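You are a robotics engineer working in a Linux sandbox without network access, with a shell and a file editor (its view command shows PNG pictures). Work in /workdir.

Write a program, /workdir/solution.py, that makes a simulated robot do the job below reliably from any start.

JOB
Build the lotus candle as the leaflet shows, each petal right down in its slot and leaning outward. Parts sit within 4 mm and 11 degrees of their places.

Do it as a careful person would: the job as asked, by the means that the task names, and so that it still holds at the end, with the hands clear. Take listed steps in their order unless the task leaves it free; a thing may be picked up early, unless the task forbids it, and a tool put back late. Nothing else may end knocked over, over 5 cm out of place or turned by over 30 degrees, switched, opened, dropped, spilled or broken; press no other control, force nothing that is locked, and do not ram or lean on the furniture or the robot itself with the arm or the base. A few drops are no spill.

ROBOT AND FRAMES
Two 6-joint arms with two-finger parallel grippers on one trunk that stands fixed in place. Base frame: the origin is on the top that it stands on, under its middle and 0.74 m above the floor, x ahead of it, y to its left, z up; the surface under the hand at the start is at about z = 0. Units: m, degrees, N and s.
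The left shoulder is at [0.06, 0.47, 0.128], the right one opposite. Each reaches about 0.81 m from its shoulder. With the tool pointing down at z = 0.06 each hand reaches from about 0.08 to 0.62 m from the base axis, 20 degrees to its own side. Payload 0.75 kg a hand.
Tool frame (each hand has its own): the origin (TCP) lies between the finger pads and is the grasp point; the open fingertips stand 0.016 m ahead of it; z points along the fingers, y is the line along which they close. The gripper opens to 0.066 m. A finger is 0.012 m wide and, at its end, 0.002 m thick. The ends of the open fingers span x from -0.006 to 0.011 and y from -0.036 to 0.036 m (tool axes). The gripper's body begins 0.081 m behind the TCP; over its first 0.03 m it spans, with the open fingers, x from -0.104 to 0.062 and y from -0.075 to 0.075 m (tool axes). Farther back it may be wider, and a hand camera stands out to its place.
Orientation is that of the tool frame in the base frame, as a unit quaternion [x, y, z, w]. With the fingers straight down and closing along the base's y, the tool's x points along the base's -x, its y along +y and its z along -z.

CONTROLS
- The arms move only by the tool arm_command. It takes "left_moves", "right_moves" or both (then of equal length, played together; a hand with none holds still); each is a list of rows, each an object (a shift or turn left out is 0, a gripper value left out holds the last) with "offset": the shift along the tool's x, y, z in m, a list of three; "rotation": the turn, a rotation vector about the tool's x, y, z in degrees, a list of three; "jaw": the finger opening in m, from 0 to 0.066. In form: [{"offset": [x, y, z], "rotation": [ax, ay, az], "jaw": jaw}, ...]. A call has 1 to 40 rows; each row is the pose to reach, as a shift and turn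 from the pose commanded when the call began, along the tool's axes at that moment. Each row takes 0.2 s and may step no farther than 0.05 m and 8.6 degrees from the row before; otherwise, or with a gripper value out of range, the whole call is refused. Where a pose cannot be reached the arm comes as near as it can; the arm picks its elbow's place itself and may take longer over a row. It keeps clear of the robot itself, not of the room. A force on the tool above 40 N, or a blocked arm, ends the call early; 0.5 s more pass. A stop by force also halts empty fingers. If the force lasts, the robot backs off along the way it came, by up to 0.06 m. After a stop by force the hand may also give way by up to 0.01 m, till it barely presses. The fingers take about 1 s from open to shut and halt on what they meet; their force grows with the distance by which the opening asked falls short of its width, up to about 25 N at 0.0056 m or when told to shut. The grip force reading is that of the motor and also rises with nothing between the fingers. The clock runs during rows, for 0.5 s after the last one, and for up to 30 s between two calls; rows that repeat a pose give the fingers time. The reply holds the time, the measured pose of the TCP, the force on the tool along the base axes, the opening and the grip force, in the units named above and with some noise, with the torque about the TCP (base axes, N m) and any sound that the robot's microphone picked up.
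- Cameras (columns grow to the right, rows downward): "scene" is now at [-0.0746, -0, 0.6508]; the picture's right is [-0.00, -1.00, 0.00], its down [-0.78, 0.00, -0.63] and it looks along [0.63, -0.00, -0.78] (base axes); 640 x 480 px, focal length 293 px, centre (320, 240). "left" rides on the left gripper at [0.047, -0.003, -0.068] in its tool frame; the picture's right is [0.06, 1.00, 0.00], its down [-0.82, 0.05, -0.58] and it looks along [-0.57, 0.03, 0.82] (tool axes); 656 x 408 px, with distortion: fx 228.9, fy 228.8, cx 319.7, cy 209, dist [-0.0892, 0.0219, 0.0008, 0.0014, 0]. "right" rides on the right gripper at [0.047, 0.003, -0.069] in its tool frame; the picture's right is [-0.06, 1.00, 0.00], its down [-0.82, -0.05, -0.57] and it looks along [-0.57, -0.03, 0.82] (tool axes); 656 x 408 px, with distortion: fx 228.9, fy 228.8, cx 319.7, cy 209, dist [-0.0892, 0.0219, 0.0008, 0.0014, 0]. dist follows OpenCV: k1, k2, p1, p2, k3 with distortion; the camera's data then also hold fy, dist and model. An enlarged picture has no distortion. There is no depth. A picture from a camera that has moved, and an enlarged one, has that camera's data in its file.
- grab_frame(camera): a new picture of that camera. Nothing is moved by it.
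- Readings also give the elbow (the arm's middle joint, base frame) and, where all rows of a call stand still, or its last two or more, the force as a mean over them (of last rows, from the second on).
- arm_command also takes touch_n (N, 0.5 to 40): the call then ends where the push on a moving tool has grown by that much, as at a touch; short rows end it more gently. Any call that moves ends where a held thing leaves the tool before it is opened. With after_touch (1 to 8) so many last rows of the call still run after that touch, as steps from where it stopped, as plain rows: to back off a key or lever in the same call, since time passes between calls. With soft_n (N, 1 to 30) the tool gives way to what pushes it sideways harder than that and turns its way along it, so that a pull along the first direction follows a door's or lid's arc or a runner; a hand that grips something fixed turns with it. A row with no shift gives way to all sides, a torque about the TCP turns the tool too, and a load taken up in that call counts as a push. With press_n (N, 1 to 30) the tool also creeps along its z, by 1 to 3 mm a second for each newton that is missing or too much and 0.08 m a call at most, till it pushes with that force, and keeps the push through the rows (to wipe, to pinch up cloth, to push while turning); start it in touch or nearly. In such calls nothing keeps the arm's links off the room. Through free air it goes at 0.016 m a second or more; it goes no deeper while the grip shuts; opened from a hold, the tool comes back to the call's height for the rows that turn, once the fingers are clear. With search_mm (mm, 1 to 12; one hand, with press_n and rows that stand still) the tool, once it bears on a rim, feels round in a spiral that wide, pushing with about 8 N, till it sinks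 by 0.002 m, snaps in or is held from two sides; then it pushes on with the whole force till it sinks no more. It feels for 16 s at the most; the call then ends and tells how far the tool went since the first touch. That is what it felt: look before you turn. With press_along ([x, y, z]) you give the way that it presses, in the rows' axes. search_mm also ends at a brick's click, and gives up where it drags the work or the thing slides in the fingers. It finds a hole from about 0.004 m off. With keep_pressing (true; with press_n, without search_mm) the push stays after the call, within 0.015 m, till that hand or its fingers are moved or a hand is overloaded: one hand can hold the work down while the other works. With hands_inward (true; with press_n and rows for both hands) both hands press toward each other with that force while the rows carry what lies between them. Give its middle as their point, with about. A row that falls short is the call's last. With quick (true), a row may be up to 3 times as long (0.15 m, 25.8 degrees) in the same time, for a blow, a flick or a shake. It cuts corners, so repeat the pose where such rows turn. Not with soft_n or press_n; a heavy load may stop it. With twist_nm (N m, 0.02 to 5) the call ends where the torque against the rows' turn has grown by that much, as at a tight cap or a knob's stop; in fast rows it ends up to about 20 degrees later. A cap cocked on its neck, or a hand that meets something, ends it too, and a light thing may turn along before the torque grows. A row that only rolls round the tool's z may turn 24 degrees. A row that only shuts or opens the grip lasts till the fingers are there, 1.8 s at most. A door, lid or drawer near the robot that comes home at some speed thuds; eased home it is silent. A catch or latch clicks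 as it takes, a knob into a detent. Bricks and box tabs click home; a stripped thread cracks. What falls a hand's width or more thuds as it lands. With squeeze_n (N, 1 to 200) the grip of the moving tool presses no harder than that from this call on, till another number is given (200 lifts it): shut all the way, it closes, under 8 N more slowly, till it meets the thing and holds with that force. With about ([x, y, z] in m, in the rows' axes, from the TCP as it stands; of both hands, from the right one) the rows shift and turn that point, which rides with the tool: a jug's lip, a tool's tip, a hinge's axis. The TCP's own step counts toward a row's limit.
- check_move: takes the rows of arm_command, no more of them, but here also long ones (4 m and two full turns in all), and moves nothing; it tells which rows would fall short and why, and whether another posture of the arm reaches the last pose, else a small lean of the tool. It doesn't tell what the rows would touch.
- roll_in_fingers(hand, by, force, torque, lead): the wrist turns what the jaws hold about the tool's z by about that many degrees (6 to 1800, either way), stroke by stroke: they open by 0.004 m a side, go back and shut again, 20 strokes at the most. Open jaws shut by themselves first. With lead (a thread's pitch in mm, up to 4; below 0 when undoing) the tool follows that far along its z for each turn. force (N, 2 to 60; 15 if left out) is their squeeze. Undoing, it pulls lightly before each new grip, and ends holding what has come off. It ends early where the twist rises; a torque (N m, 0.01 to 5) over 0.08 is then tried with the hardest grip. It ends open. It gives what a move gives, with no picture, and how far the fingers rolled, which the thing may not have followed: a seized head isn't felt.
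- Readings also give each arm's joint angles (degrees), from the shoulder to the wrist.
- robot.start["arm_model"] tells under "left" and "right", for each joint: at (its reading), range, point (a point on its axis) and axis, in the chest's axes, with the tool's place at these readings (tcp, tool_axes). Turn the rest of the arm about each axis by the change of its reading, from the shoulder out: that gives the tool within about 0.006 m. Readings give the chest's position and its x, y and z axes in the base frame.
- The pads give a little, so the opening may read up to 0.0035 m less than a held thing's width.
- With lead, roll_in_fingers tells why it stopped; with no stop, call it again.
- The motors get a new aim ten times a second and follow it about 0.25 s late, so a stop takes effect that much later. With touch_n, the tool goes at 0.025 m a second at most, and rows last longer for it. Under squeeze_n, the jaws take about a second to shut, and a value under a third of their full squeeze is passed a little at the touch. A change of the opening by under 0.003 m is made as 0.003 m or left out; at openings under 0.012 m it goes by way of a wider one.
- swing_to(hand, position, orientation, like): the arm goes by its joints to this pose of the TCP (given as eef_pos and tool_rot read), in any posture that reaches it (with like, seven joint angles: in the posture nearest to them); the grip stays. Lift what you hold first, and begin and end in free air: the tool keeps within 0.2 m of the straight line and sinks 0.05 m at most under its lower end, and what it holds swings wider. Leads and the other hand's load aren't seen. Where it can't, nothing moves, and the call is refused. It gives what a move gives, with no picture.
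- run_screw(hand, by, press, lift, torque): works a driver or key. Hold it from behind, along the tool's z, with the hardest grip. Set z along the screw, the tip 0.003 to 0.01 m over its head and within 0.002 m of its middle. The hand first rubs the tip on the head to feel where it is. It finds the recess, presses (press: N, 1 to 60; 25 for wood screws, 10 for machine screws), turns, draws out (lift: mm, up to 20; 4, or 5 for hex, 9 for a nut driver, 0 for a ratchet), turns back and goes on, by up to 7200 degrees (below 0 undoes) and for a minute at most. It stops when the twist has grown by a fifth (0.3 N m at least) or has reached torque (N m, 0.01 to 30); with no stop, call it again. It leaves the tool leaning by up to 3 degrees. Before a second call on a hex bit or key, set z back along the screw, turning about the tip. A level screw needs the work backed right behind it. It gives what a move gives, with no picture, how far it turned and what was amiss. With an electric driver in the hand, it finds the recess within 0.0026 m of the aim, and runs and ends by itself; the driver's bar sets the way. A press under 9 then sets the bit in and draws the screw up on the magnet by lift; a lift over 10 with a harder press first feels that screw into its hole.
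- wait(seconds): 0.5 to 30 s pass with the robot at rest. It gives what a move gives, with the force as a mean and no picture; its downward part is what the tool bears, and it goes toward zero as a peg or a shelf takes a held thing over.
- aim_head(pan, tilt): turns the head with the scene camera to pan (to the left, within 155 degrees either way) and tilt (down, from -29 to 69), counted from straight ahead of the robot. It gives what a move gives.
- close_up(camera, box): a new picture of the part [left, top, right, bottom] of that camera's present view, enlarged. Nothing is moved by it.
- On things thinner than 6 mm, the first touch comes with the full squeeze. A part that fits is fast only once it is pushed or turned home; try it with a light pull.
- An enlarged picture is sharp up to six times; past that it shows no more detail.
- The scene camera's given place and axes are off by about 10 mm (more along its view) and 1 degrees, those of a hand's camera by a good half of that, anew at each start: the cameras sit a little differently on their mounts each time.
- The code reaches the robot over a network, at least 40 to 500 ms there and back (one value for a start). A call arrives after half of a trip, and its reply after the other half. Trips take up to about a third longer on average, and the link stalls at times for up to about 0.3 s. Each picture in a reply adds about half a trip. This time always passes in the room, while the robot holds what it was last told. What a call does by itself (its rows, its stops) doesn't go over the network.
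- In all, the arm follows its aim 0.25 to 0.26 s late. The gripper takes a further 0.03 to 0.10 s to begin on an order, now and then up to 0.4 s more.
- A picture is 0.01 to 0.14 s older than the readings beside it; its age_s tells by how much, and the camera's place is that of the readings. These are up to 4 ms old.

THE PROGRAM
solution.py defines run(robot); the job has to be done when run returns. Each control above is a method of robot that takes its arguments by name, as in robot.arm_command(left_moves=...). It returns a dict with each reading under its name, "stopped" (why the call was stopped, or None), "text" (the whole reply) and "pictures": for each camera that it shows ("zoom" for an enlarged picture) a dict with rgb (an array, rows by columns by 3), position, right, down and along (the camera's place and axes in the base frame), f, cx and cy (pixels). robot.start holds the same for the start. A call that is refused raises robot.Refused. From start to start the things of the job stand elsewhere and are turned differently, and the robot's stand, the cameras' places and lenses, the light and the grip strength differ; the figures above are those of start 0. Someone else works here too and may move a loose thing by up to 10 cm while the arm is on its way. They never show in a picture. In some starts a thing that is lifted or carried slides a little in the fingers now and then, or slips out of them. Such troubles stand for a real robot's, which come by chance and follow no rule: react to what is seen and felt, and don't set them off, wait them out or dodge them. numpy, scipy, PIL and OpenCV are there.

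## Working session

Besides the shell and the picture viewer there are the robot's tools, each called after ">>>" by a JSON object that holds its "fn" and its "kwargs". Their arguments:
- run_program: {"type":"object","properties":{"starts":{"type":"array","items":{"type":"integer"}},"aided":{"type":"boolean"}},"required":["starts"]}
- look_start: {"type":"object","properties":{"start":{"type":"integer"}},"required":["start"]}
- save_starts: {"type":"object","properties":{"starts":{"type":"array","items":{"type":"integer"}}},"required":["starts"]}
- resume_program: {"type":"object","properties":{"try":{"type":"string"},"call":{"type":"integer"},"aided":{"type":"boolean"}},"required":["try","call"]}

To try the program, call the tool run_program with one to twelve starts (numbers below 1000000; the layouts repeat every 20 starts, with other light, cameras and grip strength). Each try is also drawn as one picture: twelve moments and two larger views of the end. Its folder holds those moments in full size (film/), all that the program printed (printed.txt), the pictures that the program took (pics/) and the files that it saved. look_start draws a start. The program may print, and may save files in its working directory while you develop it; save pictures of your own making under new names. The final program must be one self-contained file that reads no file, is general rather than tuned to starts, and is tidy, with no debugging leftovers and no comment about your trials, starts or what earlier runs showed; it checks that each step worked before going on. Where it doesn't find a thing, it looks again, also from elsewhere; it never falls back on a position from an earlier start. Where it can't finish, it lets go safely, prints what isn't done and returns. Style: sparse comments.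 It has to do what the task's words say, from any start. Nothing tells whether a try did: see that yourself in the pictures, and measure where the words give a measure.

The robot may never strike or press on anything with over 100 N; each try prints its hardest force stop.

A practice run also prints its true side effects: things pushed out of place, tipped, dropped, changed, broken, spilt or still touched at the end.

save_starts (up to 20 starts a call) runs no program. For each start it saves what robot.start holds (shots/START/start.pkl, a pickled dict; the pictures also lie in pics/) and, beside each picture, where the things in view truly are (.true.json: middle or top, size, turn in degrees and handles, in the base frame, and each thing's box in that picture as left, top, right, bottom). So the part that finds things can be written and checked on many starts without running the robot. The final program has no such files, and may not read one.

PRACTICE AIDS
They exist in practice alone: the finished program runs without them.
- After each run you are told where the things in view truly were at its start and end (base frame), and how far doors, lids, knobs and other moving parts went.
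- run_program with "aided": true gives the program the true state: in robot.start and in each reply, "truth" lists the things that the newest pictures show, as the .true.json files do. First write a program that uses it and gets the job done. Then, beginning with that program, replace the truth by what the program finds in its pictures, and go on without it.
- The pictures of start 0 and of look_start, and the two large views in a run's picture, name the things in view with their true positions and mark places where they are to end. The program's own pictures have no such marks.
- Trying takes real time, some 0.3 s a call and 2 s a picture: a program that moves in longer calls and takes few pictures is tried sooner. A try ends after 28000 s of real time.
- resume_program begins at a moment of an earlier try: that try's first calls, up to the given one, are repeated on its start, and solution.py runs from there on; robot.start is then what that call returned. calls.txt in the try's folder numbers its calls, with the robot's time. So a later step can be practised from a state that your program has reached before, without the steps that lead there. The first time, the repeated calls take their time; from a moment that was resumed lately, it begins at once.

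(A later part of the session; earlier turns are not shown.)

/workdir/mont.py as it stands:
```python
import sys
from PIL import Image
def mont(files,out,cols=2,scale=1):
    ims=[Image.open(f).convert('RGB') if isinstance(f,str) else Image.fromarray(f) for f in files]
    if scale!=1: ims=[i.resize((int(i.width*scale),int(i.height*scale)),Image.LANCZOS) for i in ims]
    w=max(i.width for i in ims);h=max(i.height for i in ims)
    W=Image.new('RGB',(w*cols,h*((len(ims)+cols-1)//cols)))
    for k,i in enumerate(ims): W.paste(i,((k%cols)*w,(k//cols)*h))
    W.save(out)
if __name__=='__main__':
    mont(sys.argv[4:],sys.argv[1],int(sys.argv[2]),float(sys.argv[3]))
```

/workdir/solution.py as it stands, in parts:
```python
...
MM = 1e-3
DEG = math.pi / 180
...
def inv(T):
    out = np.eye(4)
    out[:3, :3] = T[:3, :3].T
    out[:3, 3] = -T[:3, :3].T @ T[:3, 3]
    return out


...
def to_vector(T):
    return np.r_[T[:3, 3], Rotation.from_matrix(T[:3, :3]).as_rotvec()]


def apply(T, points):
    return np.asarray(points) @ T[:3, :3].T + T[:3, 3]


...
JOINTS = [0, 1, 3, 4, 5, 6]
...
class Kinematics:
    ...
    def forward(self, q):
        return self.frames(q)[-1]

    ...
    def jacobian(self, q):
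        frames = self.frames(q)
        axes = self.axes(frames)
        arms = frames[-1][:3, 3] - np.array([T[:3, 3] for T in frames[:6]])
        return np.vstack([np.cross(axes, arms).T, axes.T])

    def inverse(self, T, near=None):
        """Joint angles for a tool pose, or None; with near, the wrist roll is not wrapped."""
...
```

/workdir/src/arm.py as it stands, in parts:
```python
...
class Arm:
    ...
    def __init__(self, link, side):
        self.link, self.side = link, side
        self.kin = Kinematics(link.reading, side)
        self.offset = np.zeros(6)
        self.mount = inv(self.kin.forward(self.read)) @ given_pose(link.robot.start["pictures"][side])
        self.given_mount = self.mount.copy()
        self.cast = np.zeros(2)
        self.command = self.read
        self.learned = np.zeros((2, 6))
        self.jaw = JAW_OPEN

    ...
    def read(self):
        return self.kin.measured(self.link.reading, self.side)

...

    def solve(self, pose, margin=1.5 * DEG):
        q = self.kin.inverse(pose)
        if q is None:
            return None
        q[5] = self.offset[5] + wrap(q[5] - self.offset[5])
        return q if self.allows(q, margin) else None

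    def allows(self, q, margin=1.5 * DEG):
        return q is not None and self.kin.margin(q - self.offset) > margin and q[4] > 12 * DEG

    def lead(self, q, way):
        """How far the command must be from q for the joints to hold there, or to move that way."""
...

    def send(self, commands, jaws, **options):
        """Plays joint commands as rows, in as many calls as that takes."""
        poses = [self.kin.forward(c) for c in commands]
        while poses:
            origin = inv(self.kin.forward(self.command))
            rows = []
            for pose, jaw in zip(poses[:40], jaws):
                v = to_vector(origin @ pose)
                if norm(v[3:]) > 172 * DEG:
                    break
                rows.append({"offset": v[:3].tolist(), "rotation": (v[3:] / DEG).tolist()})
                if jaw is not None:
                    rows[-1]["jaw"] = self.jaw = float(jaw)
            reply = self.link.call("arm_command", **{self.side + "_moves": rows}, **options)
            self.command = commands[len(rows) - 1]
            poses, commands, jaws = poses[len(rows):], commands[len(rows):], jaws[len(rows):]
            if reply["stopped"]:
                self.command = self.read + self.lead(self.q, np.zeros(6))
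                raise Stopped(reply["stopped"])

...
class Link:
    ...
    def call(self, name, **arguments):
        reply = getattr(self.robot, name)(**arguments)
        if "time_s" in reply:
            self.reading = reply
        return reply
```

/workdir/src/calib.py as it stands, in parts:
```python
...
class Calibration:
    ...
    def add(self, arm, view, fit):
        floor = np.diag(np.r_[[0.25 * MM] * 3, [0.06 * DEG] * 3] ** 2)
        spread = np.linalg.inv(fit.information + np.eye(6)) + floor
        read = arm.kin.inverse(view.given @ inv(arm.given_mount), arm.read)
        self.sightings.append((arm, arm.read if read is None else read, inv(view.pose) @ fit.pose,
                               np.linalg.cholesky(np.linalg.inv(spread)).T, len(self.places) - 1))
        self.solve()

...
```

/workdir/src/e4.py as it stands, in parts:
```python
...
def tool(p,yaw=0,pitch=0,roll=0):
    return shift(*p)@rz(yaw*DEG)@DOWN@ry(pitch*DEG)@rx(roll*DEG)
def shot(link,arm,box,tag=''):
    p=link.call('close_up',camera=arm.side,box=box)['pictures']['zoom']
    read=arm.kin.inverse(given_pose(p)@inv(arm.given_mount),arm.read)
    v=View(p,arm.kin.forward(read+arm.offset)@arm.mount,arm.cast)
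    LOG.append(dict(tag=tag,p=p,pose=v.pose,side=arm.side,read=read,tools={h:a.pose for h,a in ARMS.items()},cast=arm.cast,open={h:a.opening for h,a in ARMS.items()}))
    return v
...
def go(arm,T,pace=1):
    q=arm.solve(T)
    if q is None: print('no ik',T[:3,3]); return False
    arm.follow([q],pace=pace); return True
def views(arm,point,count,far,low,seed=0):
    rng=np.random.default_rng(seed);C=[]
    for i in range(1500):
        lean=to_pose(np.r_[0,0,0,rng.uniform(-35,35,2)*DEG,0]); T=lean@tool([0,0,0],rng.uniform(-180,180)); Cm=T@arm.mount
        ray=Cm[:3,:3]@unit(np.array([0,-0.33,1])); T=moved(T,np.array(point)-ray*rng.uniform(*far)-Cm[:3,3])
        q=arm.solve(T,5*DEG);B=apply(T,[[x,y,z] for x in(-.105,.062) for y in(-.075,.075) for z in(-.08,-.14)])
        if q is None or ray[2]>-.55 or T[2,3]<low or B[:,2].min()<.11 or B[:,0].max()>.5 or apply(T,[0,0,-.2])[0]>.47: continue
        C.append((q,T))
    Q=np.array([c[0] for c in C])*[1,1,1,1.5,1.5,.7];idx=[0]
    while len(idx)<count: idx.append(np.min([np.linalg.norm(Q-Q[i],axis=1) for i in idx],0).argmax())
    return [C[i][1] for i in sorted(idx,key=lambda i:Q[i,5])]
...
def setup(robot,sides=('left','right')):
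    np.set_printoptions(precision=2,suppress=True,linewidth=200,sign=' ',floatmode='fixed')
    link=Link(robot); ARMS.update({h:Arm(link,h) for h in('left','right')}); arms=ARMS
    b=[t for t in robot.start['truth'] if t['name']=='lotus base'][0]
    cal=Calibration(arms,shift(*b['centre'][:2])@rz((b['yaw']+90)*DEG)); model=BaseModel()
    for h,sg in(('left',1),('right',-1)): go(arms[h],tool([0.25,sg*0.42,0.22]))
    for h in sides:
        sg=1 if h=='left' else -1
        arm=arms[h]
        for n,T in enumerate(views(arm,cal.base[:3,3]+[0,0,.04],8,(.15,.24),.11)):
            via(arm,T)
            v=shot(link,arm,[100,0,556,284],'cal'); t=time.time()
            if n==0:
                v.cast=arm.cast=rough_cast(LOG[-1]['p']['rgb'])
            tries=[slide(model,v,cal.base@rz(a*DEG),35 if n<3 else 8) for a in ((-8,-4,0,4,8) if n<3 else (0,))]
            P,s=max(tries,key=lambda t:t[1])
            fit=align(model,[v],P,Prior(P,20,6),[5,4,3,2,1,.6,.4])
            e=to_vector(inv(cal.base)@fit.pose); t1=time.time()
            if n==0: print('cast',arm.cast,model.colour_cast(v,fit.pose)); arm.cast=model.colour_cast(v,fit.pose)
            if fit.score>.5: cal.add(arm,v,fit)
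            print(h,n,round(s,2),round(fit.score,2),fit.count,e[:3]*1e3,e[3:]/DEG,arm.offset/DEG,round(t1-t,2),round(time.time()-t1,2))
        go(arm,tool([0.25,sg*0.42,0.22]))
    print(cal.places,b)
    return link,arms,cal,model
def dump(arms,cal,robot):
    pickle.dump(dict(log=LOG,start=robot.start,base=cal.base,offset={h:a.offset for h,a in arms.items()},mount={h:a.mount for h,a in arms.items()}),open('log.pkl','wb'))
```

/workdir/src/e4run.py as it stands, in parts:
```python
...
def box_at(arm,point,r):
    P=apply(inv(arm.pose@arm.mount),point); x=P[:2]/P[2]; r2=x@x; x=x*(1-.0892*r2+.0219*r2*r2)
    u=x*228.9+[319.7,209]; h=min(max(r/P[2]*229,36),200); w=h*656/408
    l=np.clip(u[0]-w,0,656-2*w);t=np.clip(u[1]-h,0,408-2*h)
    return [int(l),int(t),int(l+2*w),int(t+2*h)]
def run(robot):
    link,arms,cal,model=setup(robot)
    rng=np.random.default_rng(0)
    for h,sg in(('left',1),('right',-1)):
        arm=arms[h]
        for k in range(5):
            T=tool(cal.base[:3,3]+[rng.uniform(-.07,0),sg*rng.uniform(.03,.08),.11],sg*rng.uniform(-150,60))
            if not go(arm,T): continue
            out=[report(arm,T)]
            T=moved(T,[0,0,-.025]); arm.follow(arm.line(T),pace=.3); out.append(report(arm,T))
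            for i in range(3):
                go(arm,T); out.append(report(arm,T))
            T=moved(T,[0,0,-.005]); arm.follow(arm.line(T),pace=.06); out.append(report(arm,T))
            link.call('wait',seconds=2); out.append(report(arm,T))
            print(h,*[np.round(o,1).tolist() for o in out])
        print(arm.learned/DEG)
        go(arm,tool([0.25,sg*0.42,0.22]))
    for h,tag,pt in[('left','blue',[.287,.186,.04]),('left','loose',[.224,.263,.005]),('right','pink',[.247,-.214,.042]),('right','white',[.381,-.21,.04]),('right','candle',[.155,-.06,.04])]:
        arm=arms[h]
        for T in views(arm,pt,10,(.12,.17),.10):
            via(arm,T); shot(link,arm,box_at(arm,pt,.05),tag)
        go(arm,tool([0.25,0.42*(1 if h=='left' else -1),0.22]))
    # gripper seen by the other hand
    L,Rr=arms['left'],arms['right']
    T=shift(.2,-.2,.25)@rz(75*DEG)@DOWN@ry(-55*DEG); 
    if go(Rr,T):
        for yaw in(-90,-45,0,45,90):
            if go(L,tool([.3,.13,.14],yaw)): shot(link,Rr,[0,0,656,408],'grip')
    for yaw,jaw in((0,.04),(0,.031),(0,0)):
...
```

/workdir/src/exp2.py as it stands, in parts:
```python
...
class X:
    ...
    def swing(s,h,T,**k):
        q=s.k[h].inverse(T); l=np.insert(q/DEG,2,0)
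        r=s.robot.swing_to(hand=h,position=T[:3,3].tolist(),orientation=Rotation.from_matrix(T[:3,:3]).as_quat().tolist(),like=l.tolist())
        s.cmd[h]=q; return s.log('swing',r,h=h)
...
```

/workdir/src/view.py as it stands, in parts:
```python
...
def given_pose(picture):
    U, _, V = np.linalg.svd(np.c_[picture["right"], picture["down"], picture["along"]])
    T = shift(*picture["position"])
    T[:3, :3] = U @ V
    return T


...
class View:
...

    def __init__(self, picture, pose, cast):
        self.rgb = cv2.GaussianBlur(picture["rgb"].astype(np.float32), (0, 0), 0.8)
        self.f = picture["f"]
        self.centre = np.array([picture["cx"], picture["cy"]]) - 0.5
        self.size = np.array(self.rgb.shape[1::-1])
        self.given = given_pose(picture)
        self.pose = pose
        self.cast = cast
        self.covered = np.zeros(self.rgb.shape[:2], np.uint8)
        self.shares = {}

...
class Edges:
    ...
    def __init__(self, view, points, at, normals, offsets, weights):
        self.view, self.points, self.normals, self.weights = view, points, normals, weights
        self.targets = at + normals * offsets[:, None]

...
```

>>> {"fn": "run_program", "kwargs": {"starts": [5], "aided": true}}

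```text
start 5: the program crashed; ended at 295 s after 136 calls; force stops 0; side effects: none; picture: runs/008_start5/film.png
truly, at the start (base frame, m): lotus base middle [0.345, -0.021, 0.026], turned -95.0 degrees; lotus petal middle [0.288, 0.326, 0.035], turned -90.0 degrees; lotus petal middle [0.224, 0.263, 0.002], turned -19.0 degrees; lotus petal middle [0.287, 0.186, 0.035], turned -90.0 degrees; lotus petal middle [0.358, 0.326, 0.035], turned -90.0 degrees; lotus petal middle [0.357, 0.256, 0.035], turned -90.0 degrees; lotus petal middle [0.357, 0.186, 0.035], turned -90.0 degrees; lotus petal middle [0.369, 0.447, 0.002], turned -62.0 degrees; lotus petal middle [0.427, 0.203, 0.035], turned -90.0 degrees; lotus petal middle [0.247, -0.214, 0.039], turned -92.0 degrees; lotus petal middle [0.245, -0.284, 0.039], turned -92.0 degrees; lotus petal middle [0.243, -0.354, 0.039], turned -92.0 degrees; lotus petal middle [0.317, -0.216, 0.039], turned -92.0 degrees; lotus petal middle [0.315, -0.286, 0.039], turned -92.0 degrees; lotus petal middle [0.313, -0.356, 0.039], turned -92.0 degrees; lotus petal middle [0.381, -0.21, 0.038], turned -92.0 degrees
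truly, at the end (base frame, m): lotus base middle [0.345, -0.021, 0.026], turned -95.0 degrees; lotus petal middle [0.288, 0.326, 0.035], turned -90.0 degrees; lotus petal middle [0.224, 0.263, 0.002], turned -19.0 degrees; lotus petal middle [0.287, 0.186, 0.035], turned -90.0 degrees; lotus petal middle [0.358, 0.326, 0.035], turned -90.0 degrees; lotus petal middle [0.357, 0.256, 0.035], turned -90.0 degrees; lotus petal middle [0.357, 0.186, 0.035], turned -90.0 degrees; lotus petal middle [0.369, 0.447, 0.002], turned -62.0 degrees; lotus petal middle [0.427, 0.203, 0.035], turned -90.0 degrees; lotus petal middle [0.247, -0.214, 0.039], turned -92.0 degrees; lotus petal middle [0.245, -0.284, 0.039], turned -92.0 degrees; lotus petal middle [0.243, -0.354, 0.039], turned -92.0 degrees; lotus petal middle [0.317, -0.216, 0.039], turned -92.0 degrees; lotus petal middle [0.315, -0.286, 0.039], turned -92.0 degrees; lotus petal middle [0.313, -0.356, 0.039], turned -92.0 degrees; lotus petal middle [0.381, -0.21, 0.038], turned -92.0 degrees
0.28  2.88  0.85 -1.55] 0.03 0.07
right 6 0.57 0.85 448 [-0.03 -0.48 -0.05] [-0.08  0.04  0.03] [-1.02  0.20 -0.23  2.91  0.83 -1.60] 0.03 0.07
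right 7 0.54 0.73 337 [ 0.31 -0.07 -0.05] [ 0.03  0.33  0.07] [-1.00  0.27 -0.29  2.87  0.86 -1.53] 0.04 0.09
[array([ 0.34, -0.02, -0.08])] {'name': 'lotus base', 'centre': [0.345, -0.021, 0.026], 'size': [0.218, 0.218, 0.052], 'yaw': -95.0, 'tilt': 0, 'foot_top_z': [0.0, 0.052]}
left [0.1, -0.5, -3.4] [-0.0, 0.3, -4.4] [-0.3, 0.9, -3.7] [-0.1, 0.1, -2.0] [1.0, 0.0, -1.9] [0.4, 0.5, -1.2] [0.2, 0.9, -1.7]
left [-0.0, 0.8, -0.8] [-0.5, 1.0, -0.4] [0.2, -0.3, -0.1] [0.3, -0.0, -0.4] [0.4, -0.4, -0.4] [0.8, -0.8, 0.6] [0.2, -0.8, -0.1]
left [0.1, 0.2, 0.2] [-0.0, 0.7, -0.9] [0.1, 0.2, 0.4] [-0.0, -0.3, -0.5] [0.0, 1.1, -0.6] [-0.3, 0.7, -0.9] [-0.4, 1.0, -1.4]
left [0.8, -0.5, 0.7] [0.2, -0.2, -1.1] [0.2, -0.6, -0.0] [-0.1, 0.3, -1.1] [0.6, -0.9, 1.1] [-0.3, -0.0, -1.3] [-0.2, 0.1, -1.6]
left [-0.7, 0.1, 0.1] [-0.2, 0.5, -1.8] [-0.2, 0.1, -0.5] [-0.5, 0.1, -0.5] [-0.5, 0.6, -0.7] [0.3, -0.4, -0.4] [-0.1, 0.0, -1.3]
[[-0.10  0.73  0.53  0.05 -0.34 -0.33]
 [ 0.08  0.52  0.60  0.34 -0.20 -0.01]]
right [-0.1, 0.2, -1.6] [-0.5, -0.5, -3.4] [-0.6, -0.1, -0.9] [-0.7, -0.1, -0.8] [0.1, 0.2, -0.2] [0.5, -0.6, -2.1] [0.5, -0.7, -2.2]
right [-0.3, -0.8, -0.6] [0.1, -0.8, -1.8] [0.5, -0.5, -0.9] [0.7, -0.7, -0.9] [0.9, -0.9, -0.9] [0.7, -0.7, -0.4] [0.6, -0.9, -0.7]
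right [0.1, -0.6, -0.6] [0.3, -0.5, -0.7] [0.6, -0.3, -0.6] [0.2, -0.4, -0.5] [0.2, -0.4, -0.6] [0.1, -0.3, -0.4] [0.1, -0.3, -0.6]
right [0.1, -0.7, -0.0] [-0.2, -0.9, -1.1] [-0.3, -0.9, -1.0] [-0.3, -0.8, -0.7] [0.2, 0.5, 0.2] [0.6, 1.0, -0.7] [0.5, 0.9, -0.9]
right [0.7, -0.8, -1.1] [-0.3, 0.5, -0.0] [0.1, 1.0, 0.8] [-1.1, -0.7, -1.9] [-0.4, 0.2, -0.8] [0.0, 0.6, -1.0] [-0.0, 0.5, -1.3]
[[-0.05  0.80  0.34  0.11 -0.14 -0.12]
 [-0.03  0.73  0.61  0.28 -0.09 -0.07]]
Traceback (most recent call last):
  File "solution.py", line 794, in run
    for T in views(arm,pt,10,(.12,.17),.10):
             ~~~~~^^^^^^^^^^^^^^^^^^^^^^^^^
  File "solution.py", line 729, in views
    Q=np.array([c[0] for c in C])*[1,1,1,1.5,1.5,.7];idx=[0]
      ~~~~~~~~~~~~~~~~~~~~~~~~~~~^~~~~~~~~~~~~~~~~~~
ValueError: operands could not be broadcast together with shapes (0,) (6,)
```

```bash
cd /workdir; head -c 2600 $(ls -d runs/* | tail -1)/printed.txt
```

```text
cast [-0.01 -0.03] [ 0.01 -0.00]
left 0 0.63 0.32 300 [ -9.32 -12.19   9.87] [-3.89  4.99  4.12] [ 0.00  0.00  0.00  0.00  0.00  0.00] 0.22 0.0
left 1 0.42 0.75 338 [-5.98  4.72 -1.86] [-4.09  4.16  5.01] [ 0.72  0.10  0.04 -4.11  1.26 -2.07] 0.22 0.01
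left 2 0.68 0.85 536 [-7.12 -4.84  2.73] [ 0.09 -0.04  0.00] [ 0.53  0.29  0.23 -4.00  0.67 -2.46] 0.22 0.01
left 3 0.56 0.75 308 [-3.11 -2.21 -0.48] [-0.36  0.16  0.21] [ 0.49  0.60 -0.45 -4.07  1.17 -2.58] 0.04 0.02
left 4 0.55 0.75 316 [ 0.64 -0.82  0.76] [-0.35 -0.28 -0.08] [ 0.46  0.61 -0.45 -3.91  1.17 -2.88] 0.04 0.04
left 5 0.57 0.84 472 [-0.49  1.25 -0.65] [-0.04  0.01 -0.10] [ 0.45  0.49 -0.28 -3.86  1.10 -2.94] 0.03 0.03
left 6 0.62 0.76 262 [-0.17  0.32 -0.09] [-0.12  0.00  0.06] [ 0.45  0.51 -0.31 -3.85  1.11 -2.96] 0.03 0.03
left 7 0.54 0.65 288 [-0.36 -0.64  0.54] [ 0.05  0.02  0.18] [ 0.44  0.47 -0.25 -3.82  1.10 -2.96] 0.03 0.04
cast [ 0.01 -0.05] [ 0.01 -0.04]
right 0 0.58 0.84 520 [-0.86  1.46 -2.29] [-0.04 -2.65 -0.33] [-0.92 -0.48  0.00  2.74  1.21 -1.19] 0.22 0.04
right 1 0.55 0.72 360 [ 2.34  2.86  1.42] [ 0.01  0.18  0.06] [-0.80  0.11 -0.40  2.72  1.03 -1.36] 0.2 0.05
right 2 0.62 0.67 316 [-2.28 -3.57  0.08] [ 0.15  0.10 -0.11] [-0.97  0.41 -0.38  2.82  0.89 -1.35] 0.26 0.09
right 3 0.6 0.74 310 [-0.13 -0.69 -0.14] [-0.36  0.24  0.06] [-1.00  0.27 -0.28  2.87  0.81 -1.47] 0.07 0.2
right 4 0.58 0.76 296 [-0.21  0.72 -0.14] [ 0.06  0.33  0.07] [-1.00  0.27 -0.30  2.86  0.86 -1.49] 0.03 0.07
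right 5 0.54 0.76 338 [-0.36  0.35  0.47] [-0.11  0.24  0.04] [-1.01  0.26 -0.28  2.88  0.85 -1.55] 0.03 0.07
right 6 0.57 0.85 448 [-0.03 -0.48 -0.05] [-0.08  0.04  0.03] [-1.02  0.20 -0.23  2.91  0.83 -1.60] 0.03 0.07
right 7 0.54 0.73 337 [ 0.31 -0.07 -0.05] [ 0.03  0.33  0.07] [-1.00  0.27 -0.29  2.87  0.86 -1.53] 0.04 0.09
[array([ 0.34, -0.02, -0.08])] {'name': 'lotus base', 'centre': [0.345, -0.021, 0.026], 'size': [0.218, 0.218, 0.052], 'yaw': -95.0, 'tilt': 0, 'foot_top_z': [0.0, 0.052]}
left [0.1, -0.5, -3.4] [-0.0, 0.3, -4.4] [-0.3, 0.9, -3.7] [-0.1, 0.1, -2.0] [1.0, 0.0, -1.9] [0.4, 0.5, -1.2] [0.2, 0.9, -1.7]
left [-0.0, 0.8, -0.8] [-0.5, 1.0, -0.4] [0.2, -0.3, -0.1] [0.3, -0.0, -0.4] [0.4, -0.4, -0.4] [0.8, -0.8, 0.6] [0.2, -0.8, -0.1]
left [0.1, 0.2, 0.2] [-0.0, 0.7, -0.9] [0.1, 0.2, 0.4] [-0.0, -0.3, -0.5] [0.0, 1.1, -0.6] [-0.3, 0.7, -0.9] [-0.4, 1.0, -1.4]
left [0.8, -0.5, 0.7] [0.2, -0.2, -1.1] [0.2, -0.6, -0.0] [-0.1, 0.3, -1.1] [0.6, -0.9, 1.1] [-0.3, -0.0, -1.3] [-0.2, 0.1, -1.6]
left [-0.7, 0.1, 0.1] [-0.2, 0.5, -1.8] [-0.2, 0.1, -0.5] [-0.5, 0.1, -0.5] [-0.5, 0.6, -0.7] [0
```

```bash
cd /workdir; python3 - <<'E'
s=open('src/arm.py').read()
s=s.replace('''    def send(self''','''    def swing(self, q):
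        """Goes to q by an absolute command, so that the commanded pose is known again."""
        command = q - self.offset + self.lead(q, np.zeros(6))
        T = self.kin.forward(command)
        self.link.call("swing_to", hand=self.side, position=T[:3, 3].tolist(),
                       orientation=Rotation.from_matrix(T[:3, :3]).as_quat().tolist(),
                       like=np.insert(command / DEG, 2, 0.0).tolist())
        self.command = command

    def send(self''')
open('src/arm.py','w').write(s)
s=open('src/e4.py').read()
s=s.replace("go(arms[h],tool([0.25,sg*0.42,0.22]))\n    for h in sides","arms[h].swing(arms[h].solve(tool([0.25,sg*0.42,0.22])))\n    for h in sides")
s=s.replace("B[:,0].max()>.5 or apply(T,[0,0,-.2])[0]>.47","B[:,0].max()>.5").replace("B[:,2].min()<.11","B[:,2].min()<.10").replace("range(1500)","range(3000)").replace("    Q=np.array([c[0]","    if not C: print('no views',point); return []\n    Q=np.array([c[0]")
s=s.replace("            print(h,n,round(s,2)","            if n in(0,7):print(h,n,round(s,2)")
open('src/e4.py','w').write(s)
s=open('src/e4run.py').read()
s=s.replace("    link,arms,cal,model=setup(robot)\n","    link,arms,cal,model=setup(robot)\n    try: main(link,arms,cal,model)\n    finally: dump(arms,cal,robot)\ndef main(link,arms,cal,model):\n").replace("    dump(arms,cal,robot)\n","",5).replace("finally: ","finally: dump(arms,cal,robot)\n#",1) if 0 else s.replace("    dump(arms,cal,robot)\n","").replace("    link,arms,cal,model=setup(robot)\n","    link,arms,cal,model=setup(robot)\n    try: main(link,arms,cal,model)\n    finally: dump(arms,cal,robot)\ndef main(link,arms,cal,model):\n")
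s=s.replace("[.155,-.06,.04]","[.16,-.075,.04]").replace("box_at(arm,pt,.05)","box_at(arm,pt,.07 if tag=='candle' else .05)")
open('src/e4run.py','w').write(s)
E
cat src/{geo,kin,view,base,arm,calib,e4,e4run}.py > solution.py
```

```text
(no output)
```

>>> {"fn": "run_program", "kwargs": {"starts": [5], "aided": true}}

```text
start 5: the program crashed; ended at 65 s after 27 calls; force stops 0; side effects: none; picture: runs/009_start5/film.png
truly, at the start (base frame, m): lotus base middle [0.345, -0.021, 0.026], turned -95.0 degrees; lotus petal middle [0.288, 0.326, 0.035], turned -90.0 degrees; lotus petal middle [0.224, 0.263, 0.002], turned -19.0 degrees; lotus petal middle [0.287, 0.186, 0.035], turned -90.0 degrees; lotus petal middle [0.358, 0.326, 0.035], turned -90.0 degrees; lotus petal middle [0.357, 0.256, 0.035], turned -90.0 degrees; lotus petal middle [0.357, 0.186, 0.035], turned -90.0 degrees; lotus petal middle [0.369, 0.447, 0.002], turned -62.0 degrees; lotus petal middle [0.427, 0.203, 0.035], turned -90.0 degrees; lotus petal middle [0.247, -0.214, 0.039], turned -92.0 degrees; lotus petal middle [0.245, -0.284, 0.039], turned -92.0 degrees; lotus petal middle [0.243, -0.354, 0.039], turned -92.0 degrees; lotus petal middle [0.317, -0.216, 0.039], turned -92.0 degrees; lotus petal middle [0.315, -0.286, 0.039], turned -92.0 degrees; lotus petal middle [0.313, -0.356, 0.039], turned -92.0 degrees; lotus petal middle [0.381, -0.21, 0.038], turned -92.0 degrees
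truly, at the end (base frame, m): lotus base middle [0.345, -0.021, 0.026], turned -95.0 degrees; lotus petal middle [0.288, 0.326, 0.035], turned -90.0 degrees; lotus petal middle [0.224, 0.263, 0.002], turned -19.0 degrees; lotus petal middle [0.287, 0.186, 0.035], turned -90.0 degrees; lotus petal middle [0.358, 0.326, 0.035], turned -90.0 degrees; lotus petal middle [0.357, 0.256, 0.035], turned -90.0 degrees; lotus petal middle [0.357, 0.186, 0.035], turned -90.0 degrees; lotus petal middle [0.369, 0.447, 0.002], turned -62.0 degrees; lotus petal middle [0.427, 0.203, 0.035], turned -90.0 degrees; lotus petal middle [0.247, -0.214, 0.039], turned -92.0 degrees; lotus petal middle [0.245, -0.284, 0.039], turned -92.0 degrees; lotus petal middle [0.243, -0.354, 0.039], turned -92.0 degrees; lotus petal middle [0.317, -0.216, 0.039], turned -92.0 degrees; lotus petal middle [0.315, -0.286, 0.039], turned -92.0 degrees; lotus petal middle [0.381, -0.21, 0.038], turned -92.0 degrees; lotus petal middle [0.379, -0.262, 0.038], turned -92.0 degrees
cast [-0.00 -0.02] [ 0.01 -0.00]
left 0 0.59 0.23 302 [-14.25 -18.78   5.62] [-6.28  6.01  4.97] [ 0.00  0.00  0.00  0.00  0.00  0.00] 0.21 0.0
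left 7 0.58 0.85 514 [-1.02  0.36 -0.25] [-0.11 -0.04 -0.02] [ 0.45  0.56 -0.41 -3.84  1.15 -2.97] 0.03 0.04
cast [ 0.00 -0.05] [ 0.01 -0.04]
right 0 0.49 0.81 414 [ 2.01 -0.44  2.28] [ 1.04 -3.52 -0.74] [-0.71 -0.30 -0.05  2.83  1.48 -1.03] 0.21 0.04
Traceback (most recent call last):
  File "solution.py", line 786, in run
    link,arms,cal,model=setup(robot)
                        ~~~~~^^^^^^^
  File "solution.py", line 763, in setup
    v=shot(link,arm,[100,0,556,284],'cal'); t=time.time()
  File "solution.py", line 719, in shot
    v=View(p,arm.kin.forward(read+arm.offset)@arm.mount,arm.cast)
                             ~~~~^~~~~~~~~~~
TypeError: unsupported operand type(s) for +: 'NoneType' and 'float'
```

```bash
cd /workdir; python3 - <<'E'
s=open('src/arm.py').read()
s=s.replace('''        self.mount = inv(self.kin.forward(self.read)) @ given_pose(link.robot.start["pictures"][side])
''','''        at = np.array(link.robot.start["arm_model"][side]["at"])[JOINTS] * DEG
        self.mount = inv(self.kin.forward(at)) @ given_pose(link.robot.start["pictures"][side])
''')
s=s.replace('''    def solve(self''','''    def read_for(self, picture):
        """The joint readings at which this hand's camera took a picture."""
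        q = self.read
        T, goal = self.kin.forward(q), given_pose(picture) @ inv(self.given_mount)
        weights = np.r_[[1 / (0.1 * MM)] * 3, [1 / (0.02 * DEG)] * 3]
        miss = np.r_[goal[:3, 3] - T[:3, 3], to_vector(goal @ inv(T))[3:]] * weights
        J = self.kin.jacobian(q) * weights[:, None]
        return q + np.linalg.solve(J.T @ J + np.eye(6) / (0.2 * DEG) ** 2, J.T @ miss)

    def solve(self''')
s=s.replace("and q[4] > 12 * DEG","and q[4] > 12 * DEG and q[2] > 20 * DEG + margin")
open('src/arm.py','w').write(s)
s=open('src/calib.py').read()
s=s.replace('''        read = arm.kin.inverse(view.given @ inv(arm.given_mount), arm.read)
        self.sightings.append((arm, arm.read if read is None else read, inv''','''        self.sightings.append((arm, view.joints, inv''')
open('src/calib.py','w').write(s)
s=open('src/view.py').read()
s=s.replace("        self.given = given_pose(picture)\n","        self.joints = joints\n").replace("def __init__(self, picture, pose, cast):","def __init__(self, picture, pose, cast, joints=None):")
open('src/view.py','w').write(s)
s=open('src/e4.py').read()
s=s.replace("read=arm.kin.inverse(given_pose(p)@inv(arm.given_mount),arm.read)","read=arm.read_for(p)").replace("@arm.mount,arm.cast)","@arm.mount,arm.cast,read)").replace("[5,4,3,2,1,.6,.4]","[8,6,6,5,4,3,2,1,.6,.4] if n<2 else [4,3,2,1,.6,.4]")
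open('src/e4.py','w').write(s)
E
cat src/{geo,kin,view,base,arm,calib,e4,e4run}.py > solution.py
```

```text
(no output)
```

>>> {"fn": "run_program", "kwargs": {"starts": [5], "aided": true}}

```text
start 5: the program ran to its end; ended at 497 s after 233 calls; force stops 0; side effects: none; picture: runs/010_start5/film.png
truly, at the start (base frame, m): lotus base middle [0.345, -0.021, 0.026], turned -95.0 degrees; lotus petal middle [0.288, 0.326, 0.035], turned -90.0 degrees; lotus petal middle [0.224, 0.263, 0.002], turned -19.0 degrees; lotus petal middle [0.287, 0.186, 0.035], turned -90.0 degrees; lotus petal middle [0.358, 0.326, 0.035], turned -90.0 degrees; lotus petal middle [0.357, 0.256, 0.035], turned -90.0 degrees; lotus petal middle [0.357, 0.186, 0.035], turned -90.0 degrees; lotus petal middle [0.369, 0.447, 0.002], turned -62.0 degrees; lotus petal middle [0.427, 0.203, 0.035], turned -90.0 degrees; lotus petal middle [0.247, -0.214, 0.039], turned -92.0 degrees; lotus petal middle [0.245, -0.284, 0.039], turned -92.0 degrees; lotus petal middle [0.243, -0.354, 0.039], turned -92.0 degrees; lotus petal middle [0.317, -0.216, 0.039], turned -92.0 degrees; lotus petal middle [0.315, -0.286, 0.039], turned -92.0 degrees; lotus petal middle [0.313, -0.356, 0.039], turned -92.0 degrees; lotus petal middle [0.381, -0.21, 0.038], turned -92.0 degrees
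truly, at the end (base frame, m): lotus base middle [0.345, -0.021, 0.026], turned -95.0 degrees; lotus petal middle [0.288, 0.326, 0.035], turned -90.0 degrees; lotus petal middle [0.224, 0.263, 0.002], turned -19.0 degrees; lotus petal middle [0.287, 0.186, 0.035], turned -90.0 degrees; lotus petal middle [0.358, 0.326, 0.035], turned -90.0 degrees; lotus petal middle [0.357, 0.256, 0.035], turned -90.0 degrees; lotus petal middle [0.357, 0.186, 0.035], turned -90.0 degrees; lotus petal middle [0.369, 0.447, 0.002], turned -62.0 degrees; lotus petal middle [0.427, 0.203, 0.035], turned -90.0 degrees; lotus petal middle [0.247, -0.214, 0.039], turned -92.0 degrees; lotus petal middle [0.245, -0.284, 0.039], turned -92.0 degrees; lotus petal middle [0.243, -0.354, 0.039], turned -92.0 degrees; lotus petal middle [0.317, -0.216, 0.039], turned -92.0 degrees; lotus petal middle [0.315, -0.286, 0.039], turned -92.0 degrees; lotus petal middle [0.381, -0.21, 0.038], turned -92.0 degrees; lotus petal middle [0.379, -0.262, 0.038], turned -92.0 degrees
cast [-0.00 -0.04] [ 0.01 -0.01]
left 0 0.51 0.77 388 [-6.29 -5.81  9.82] [-3.45  2.95  5.14] [ 0.69  0.08  0.04 -4.13  0.48 -0.92] 0.23 0.01
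left 7 0.53 0.66 288 [-0.11 -0.24  0.89] [ 0.07  0.05  0.21] [ 0.44  0.47 -0.22 -3.81  1.09 -2.93] 0.02 0.04
cast [ 0.01 -0.06] [ 0.01 -0.04]
right 0 0.47 0.77 430 [ 2.46 -0.99  1.46] [ 0.86 -3.51 -0.75] [-0.66 -0.30 -0.08  2.86  1.46 -0.99] 0.3 0.07
right 7 0.61 0.86 396 [-0.01 -0.77  0.00] [-0.15  0.04  0.00] [-0.94  0.23 -0.28  2.84  0.91 -1.45] 0.04 0.15
[array([ 0.34, -0.02, -0.08])] {'name': 'lotus base', 'centre': [0.345, -0.021, 0.026], 'size': [0.218, 0.218, 0.052], 'yaw': -95.0, 'tilt': 0, 'foot_top_z': [0.0, 0.052]}
left [0.3, -0.4, -0.2] [0.8, -0.2, 0.0] [-0.0, -0.3, -0.5] [-0.0, -1.2, 0.1] [-0.1, 0.8, -0.2] [-0.4, -0.0, 1.7] [-0.3, -0.1, 1.3]
left [0.2, 1.4, 1.0] [-1.2, -1.1, -0.4] [-0.1, -0.5, -0.5] [0.3, 0.3, -0.2] [-0.6, -0.6, -0.3] [0.2, 0.4, 0.7] [0.2, 0.4, 0.8]
left [0.0, -0.2, 0.5] [0.1, 0.3, -0.3] [0.2, 0.3, -0.3] [0.2, 0.1, -0.3] [0.4, -0.2, 0.4] [-0.4, -0.4, 0.3] [-0.7, 0.4, 0.7]
left [0.5, 0.6, 1.2] [0.2, 0.3, -1.0] [-0.8, -0.4, 0.3] [-0.1, 0.2, 0.3] [-0.6, -0.1, 0.5] [-0.3, 0.4, -0.7] [-0.2, 0.4, -0.7]
left [0.2, -0.2, -0.4] [-0.1, -0.4, -0.9] [-0.5, -0.1, -1.0] [0.4, 0.8, -0.9] [0.4, 0.8, -1.0] [-0.2, -1.7, 2.0] [-0.3, -1.1, 0.5]
[[ 0.05 -0.04  0.14 -0.05 -0.14  0.10]
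 [ 0.06 -0.19  0.18  0.05 -0.02  0.21]]
right [-0.7, 0.3, -0.6] [-0.0, -0.8, 1.1] [-0.0, -0.7, 0.9] [0.2, -0.3, 0.9] [-0.3, 0.3, 1.7] [0.8, 1.3, 1.0] [0.6, 0.9, 0.5]
right [0.6, -0.4, 0.2] [-1.1, 0.6, 0.6] [-0.3, -1.2, -1.8] [-0.5, 0.1, -0.8] [0.1, 0.2, 0.8] [0.5, 0.7, 0.2] [0.4, 0.5, -0.1]
right [0.8, 0.3, -0.7] [0.1, -0.5, -0.3] [-0.5, 0.2, -0.5] [0.3, -0.2, -0.5] [-0.5, 0.1, -0.5] [0.2, 0.4, 0.8] [0.1, 0.3, 0.6]
right [-1.1, 0.1, 0.1] [-0.6, -0.5, 0.8] [0.2, -0.2, 1.0] [-0.5, -0.2, -1.6] [-0.5, -0.2, 1.1] [0.4, 0.7, -1.2] [0.1, 0.2, -1.1]
right [-0.2, -1.1, -3.2] [-0.5, 0.6, 0.3] [-0.3, -0.2, -0.0] [-0.1, -0.1, -0.0] [0.0, -0.1, -0.1] [0.7, 0.7, 0.4] [0.7, 0.7, 0.3]
[[ 0.02 -0.13  0.06 -0.02  0.04  0.02]
 [-0.05 -0.20  0.19  0.04 -0.10  0.02]]
no views [0.224, 0.263, 0.005]
```

```bash
cd /workdir; python3 - <<'E'
import pickle
from mont import mont
L=pickle.load(open('runs/010_start5/log.pkl','rb'))
from collections import Counter
print(Counter(e['tag'] for e in L['log']))
g=lambda t:[e['p']['rgb'] for e in L['log'] if e['tag']==t]
mont(g('blue')[:6]+g('pink')[:3]+g('white')[:2]+g('candle')[:1],'v/a.png',3,.8)
mont(g('grip')+g('finger')[:1],'v/b.png',3,.9)
E
```

```text
Counter({'cal': 16, 'blue': 10, 'pink': 10, 'white': 10, 'candle': 10, 'grip': 8, 'finger': 3})
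```

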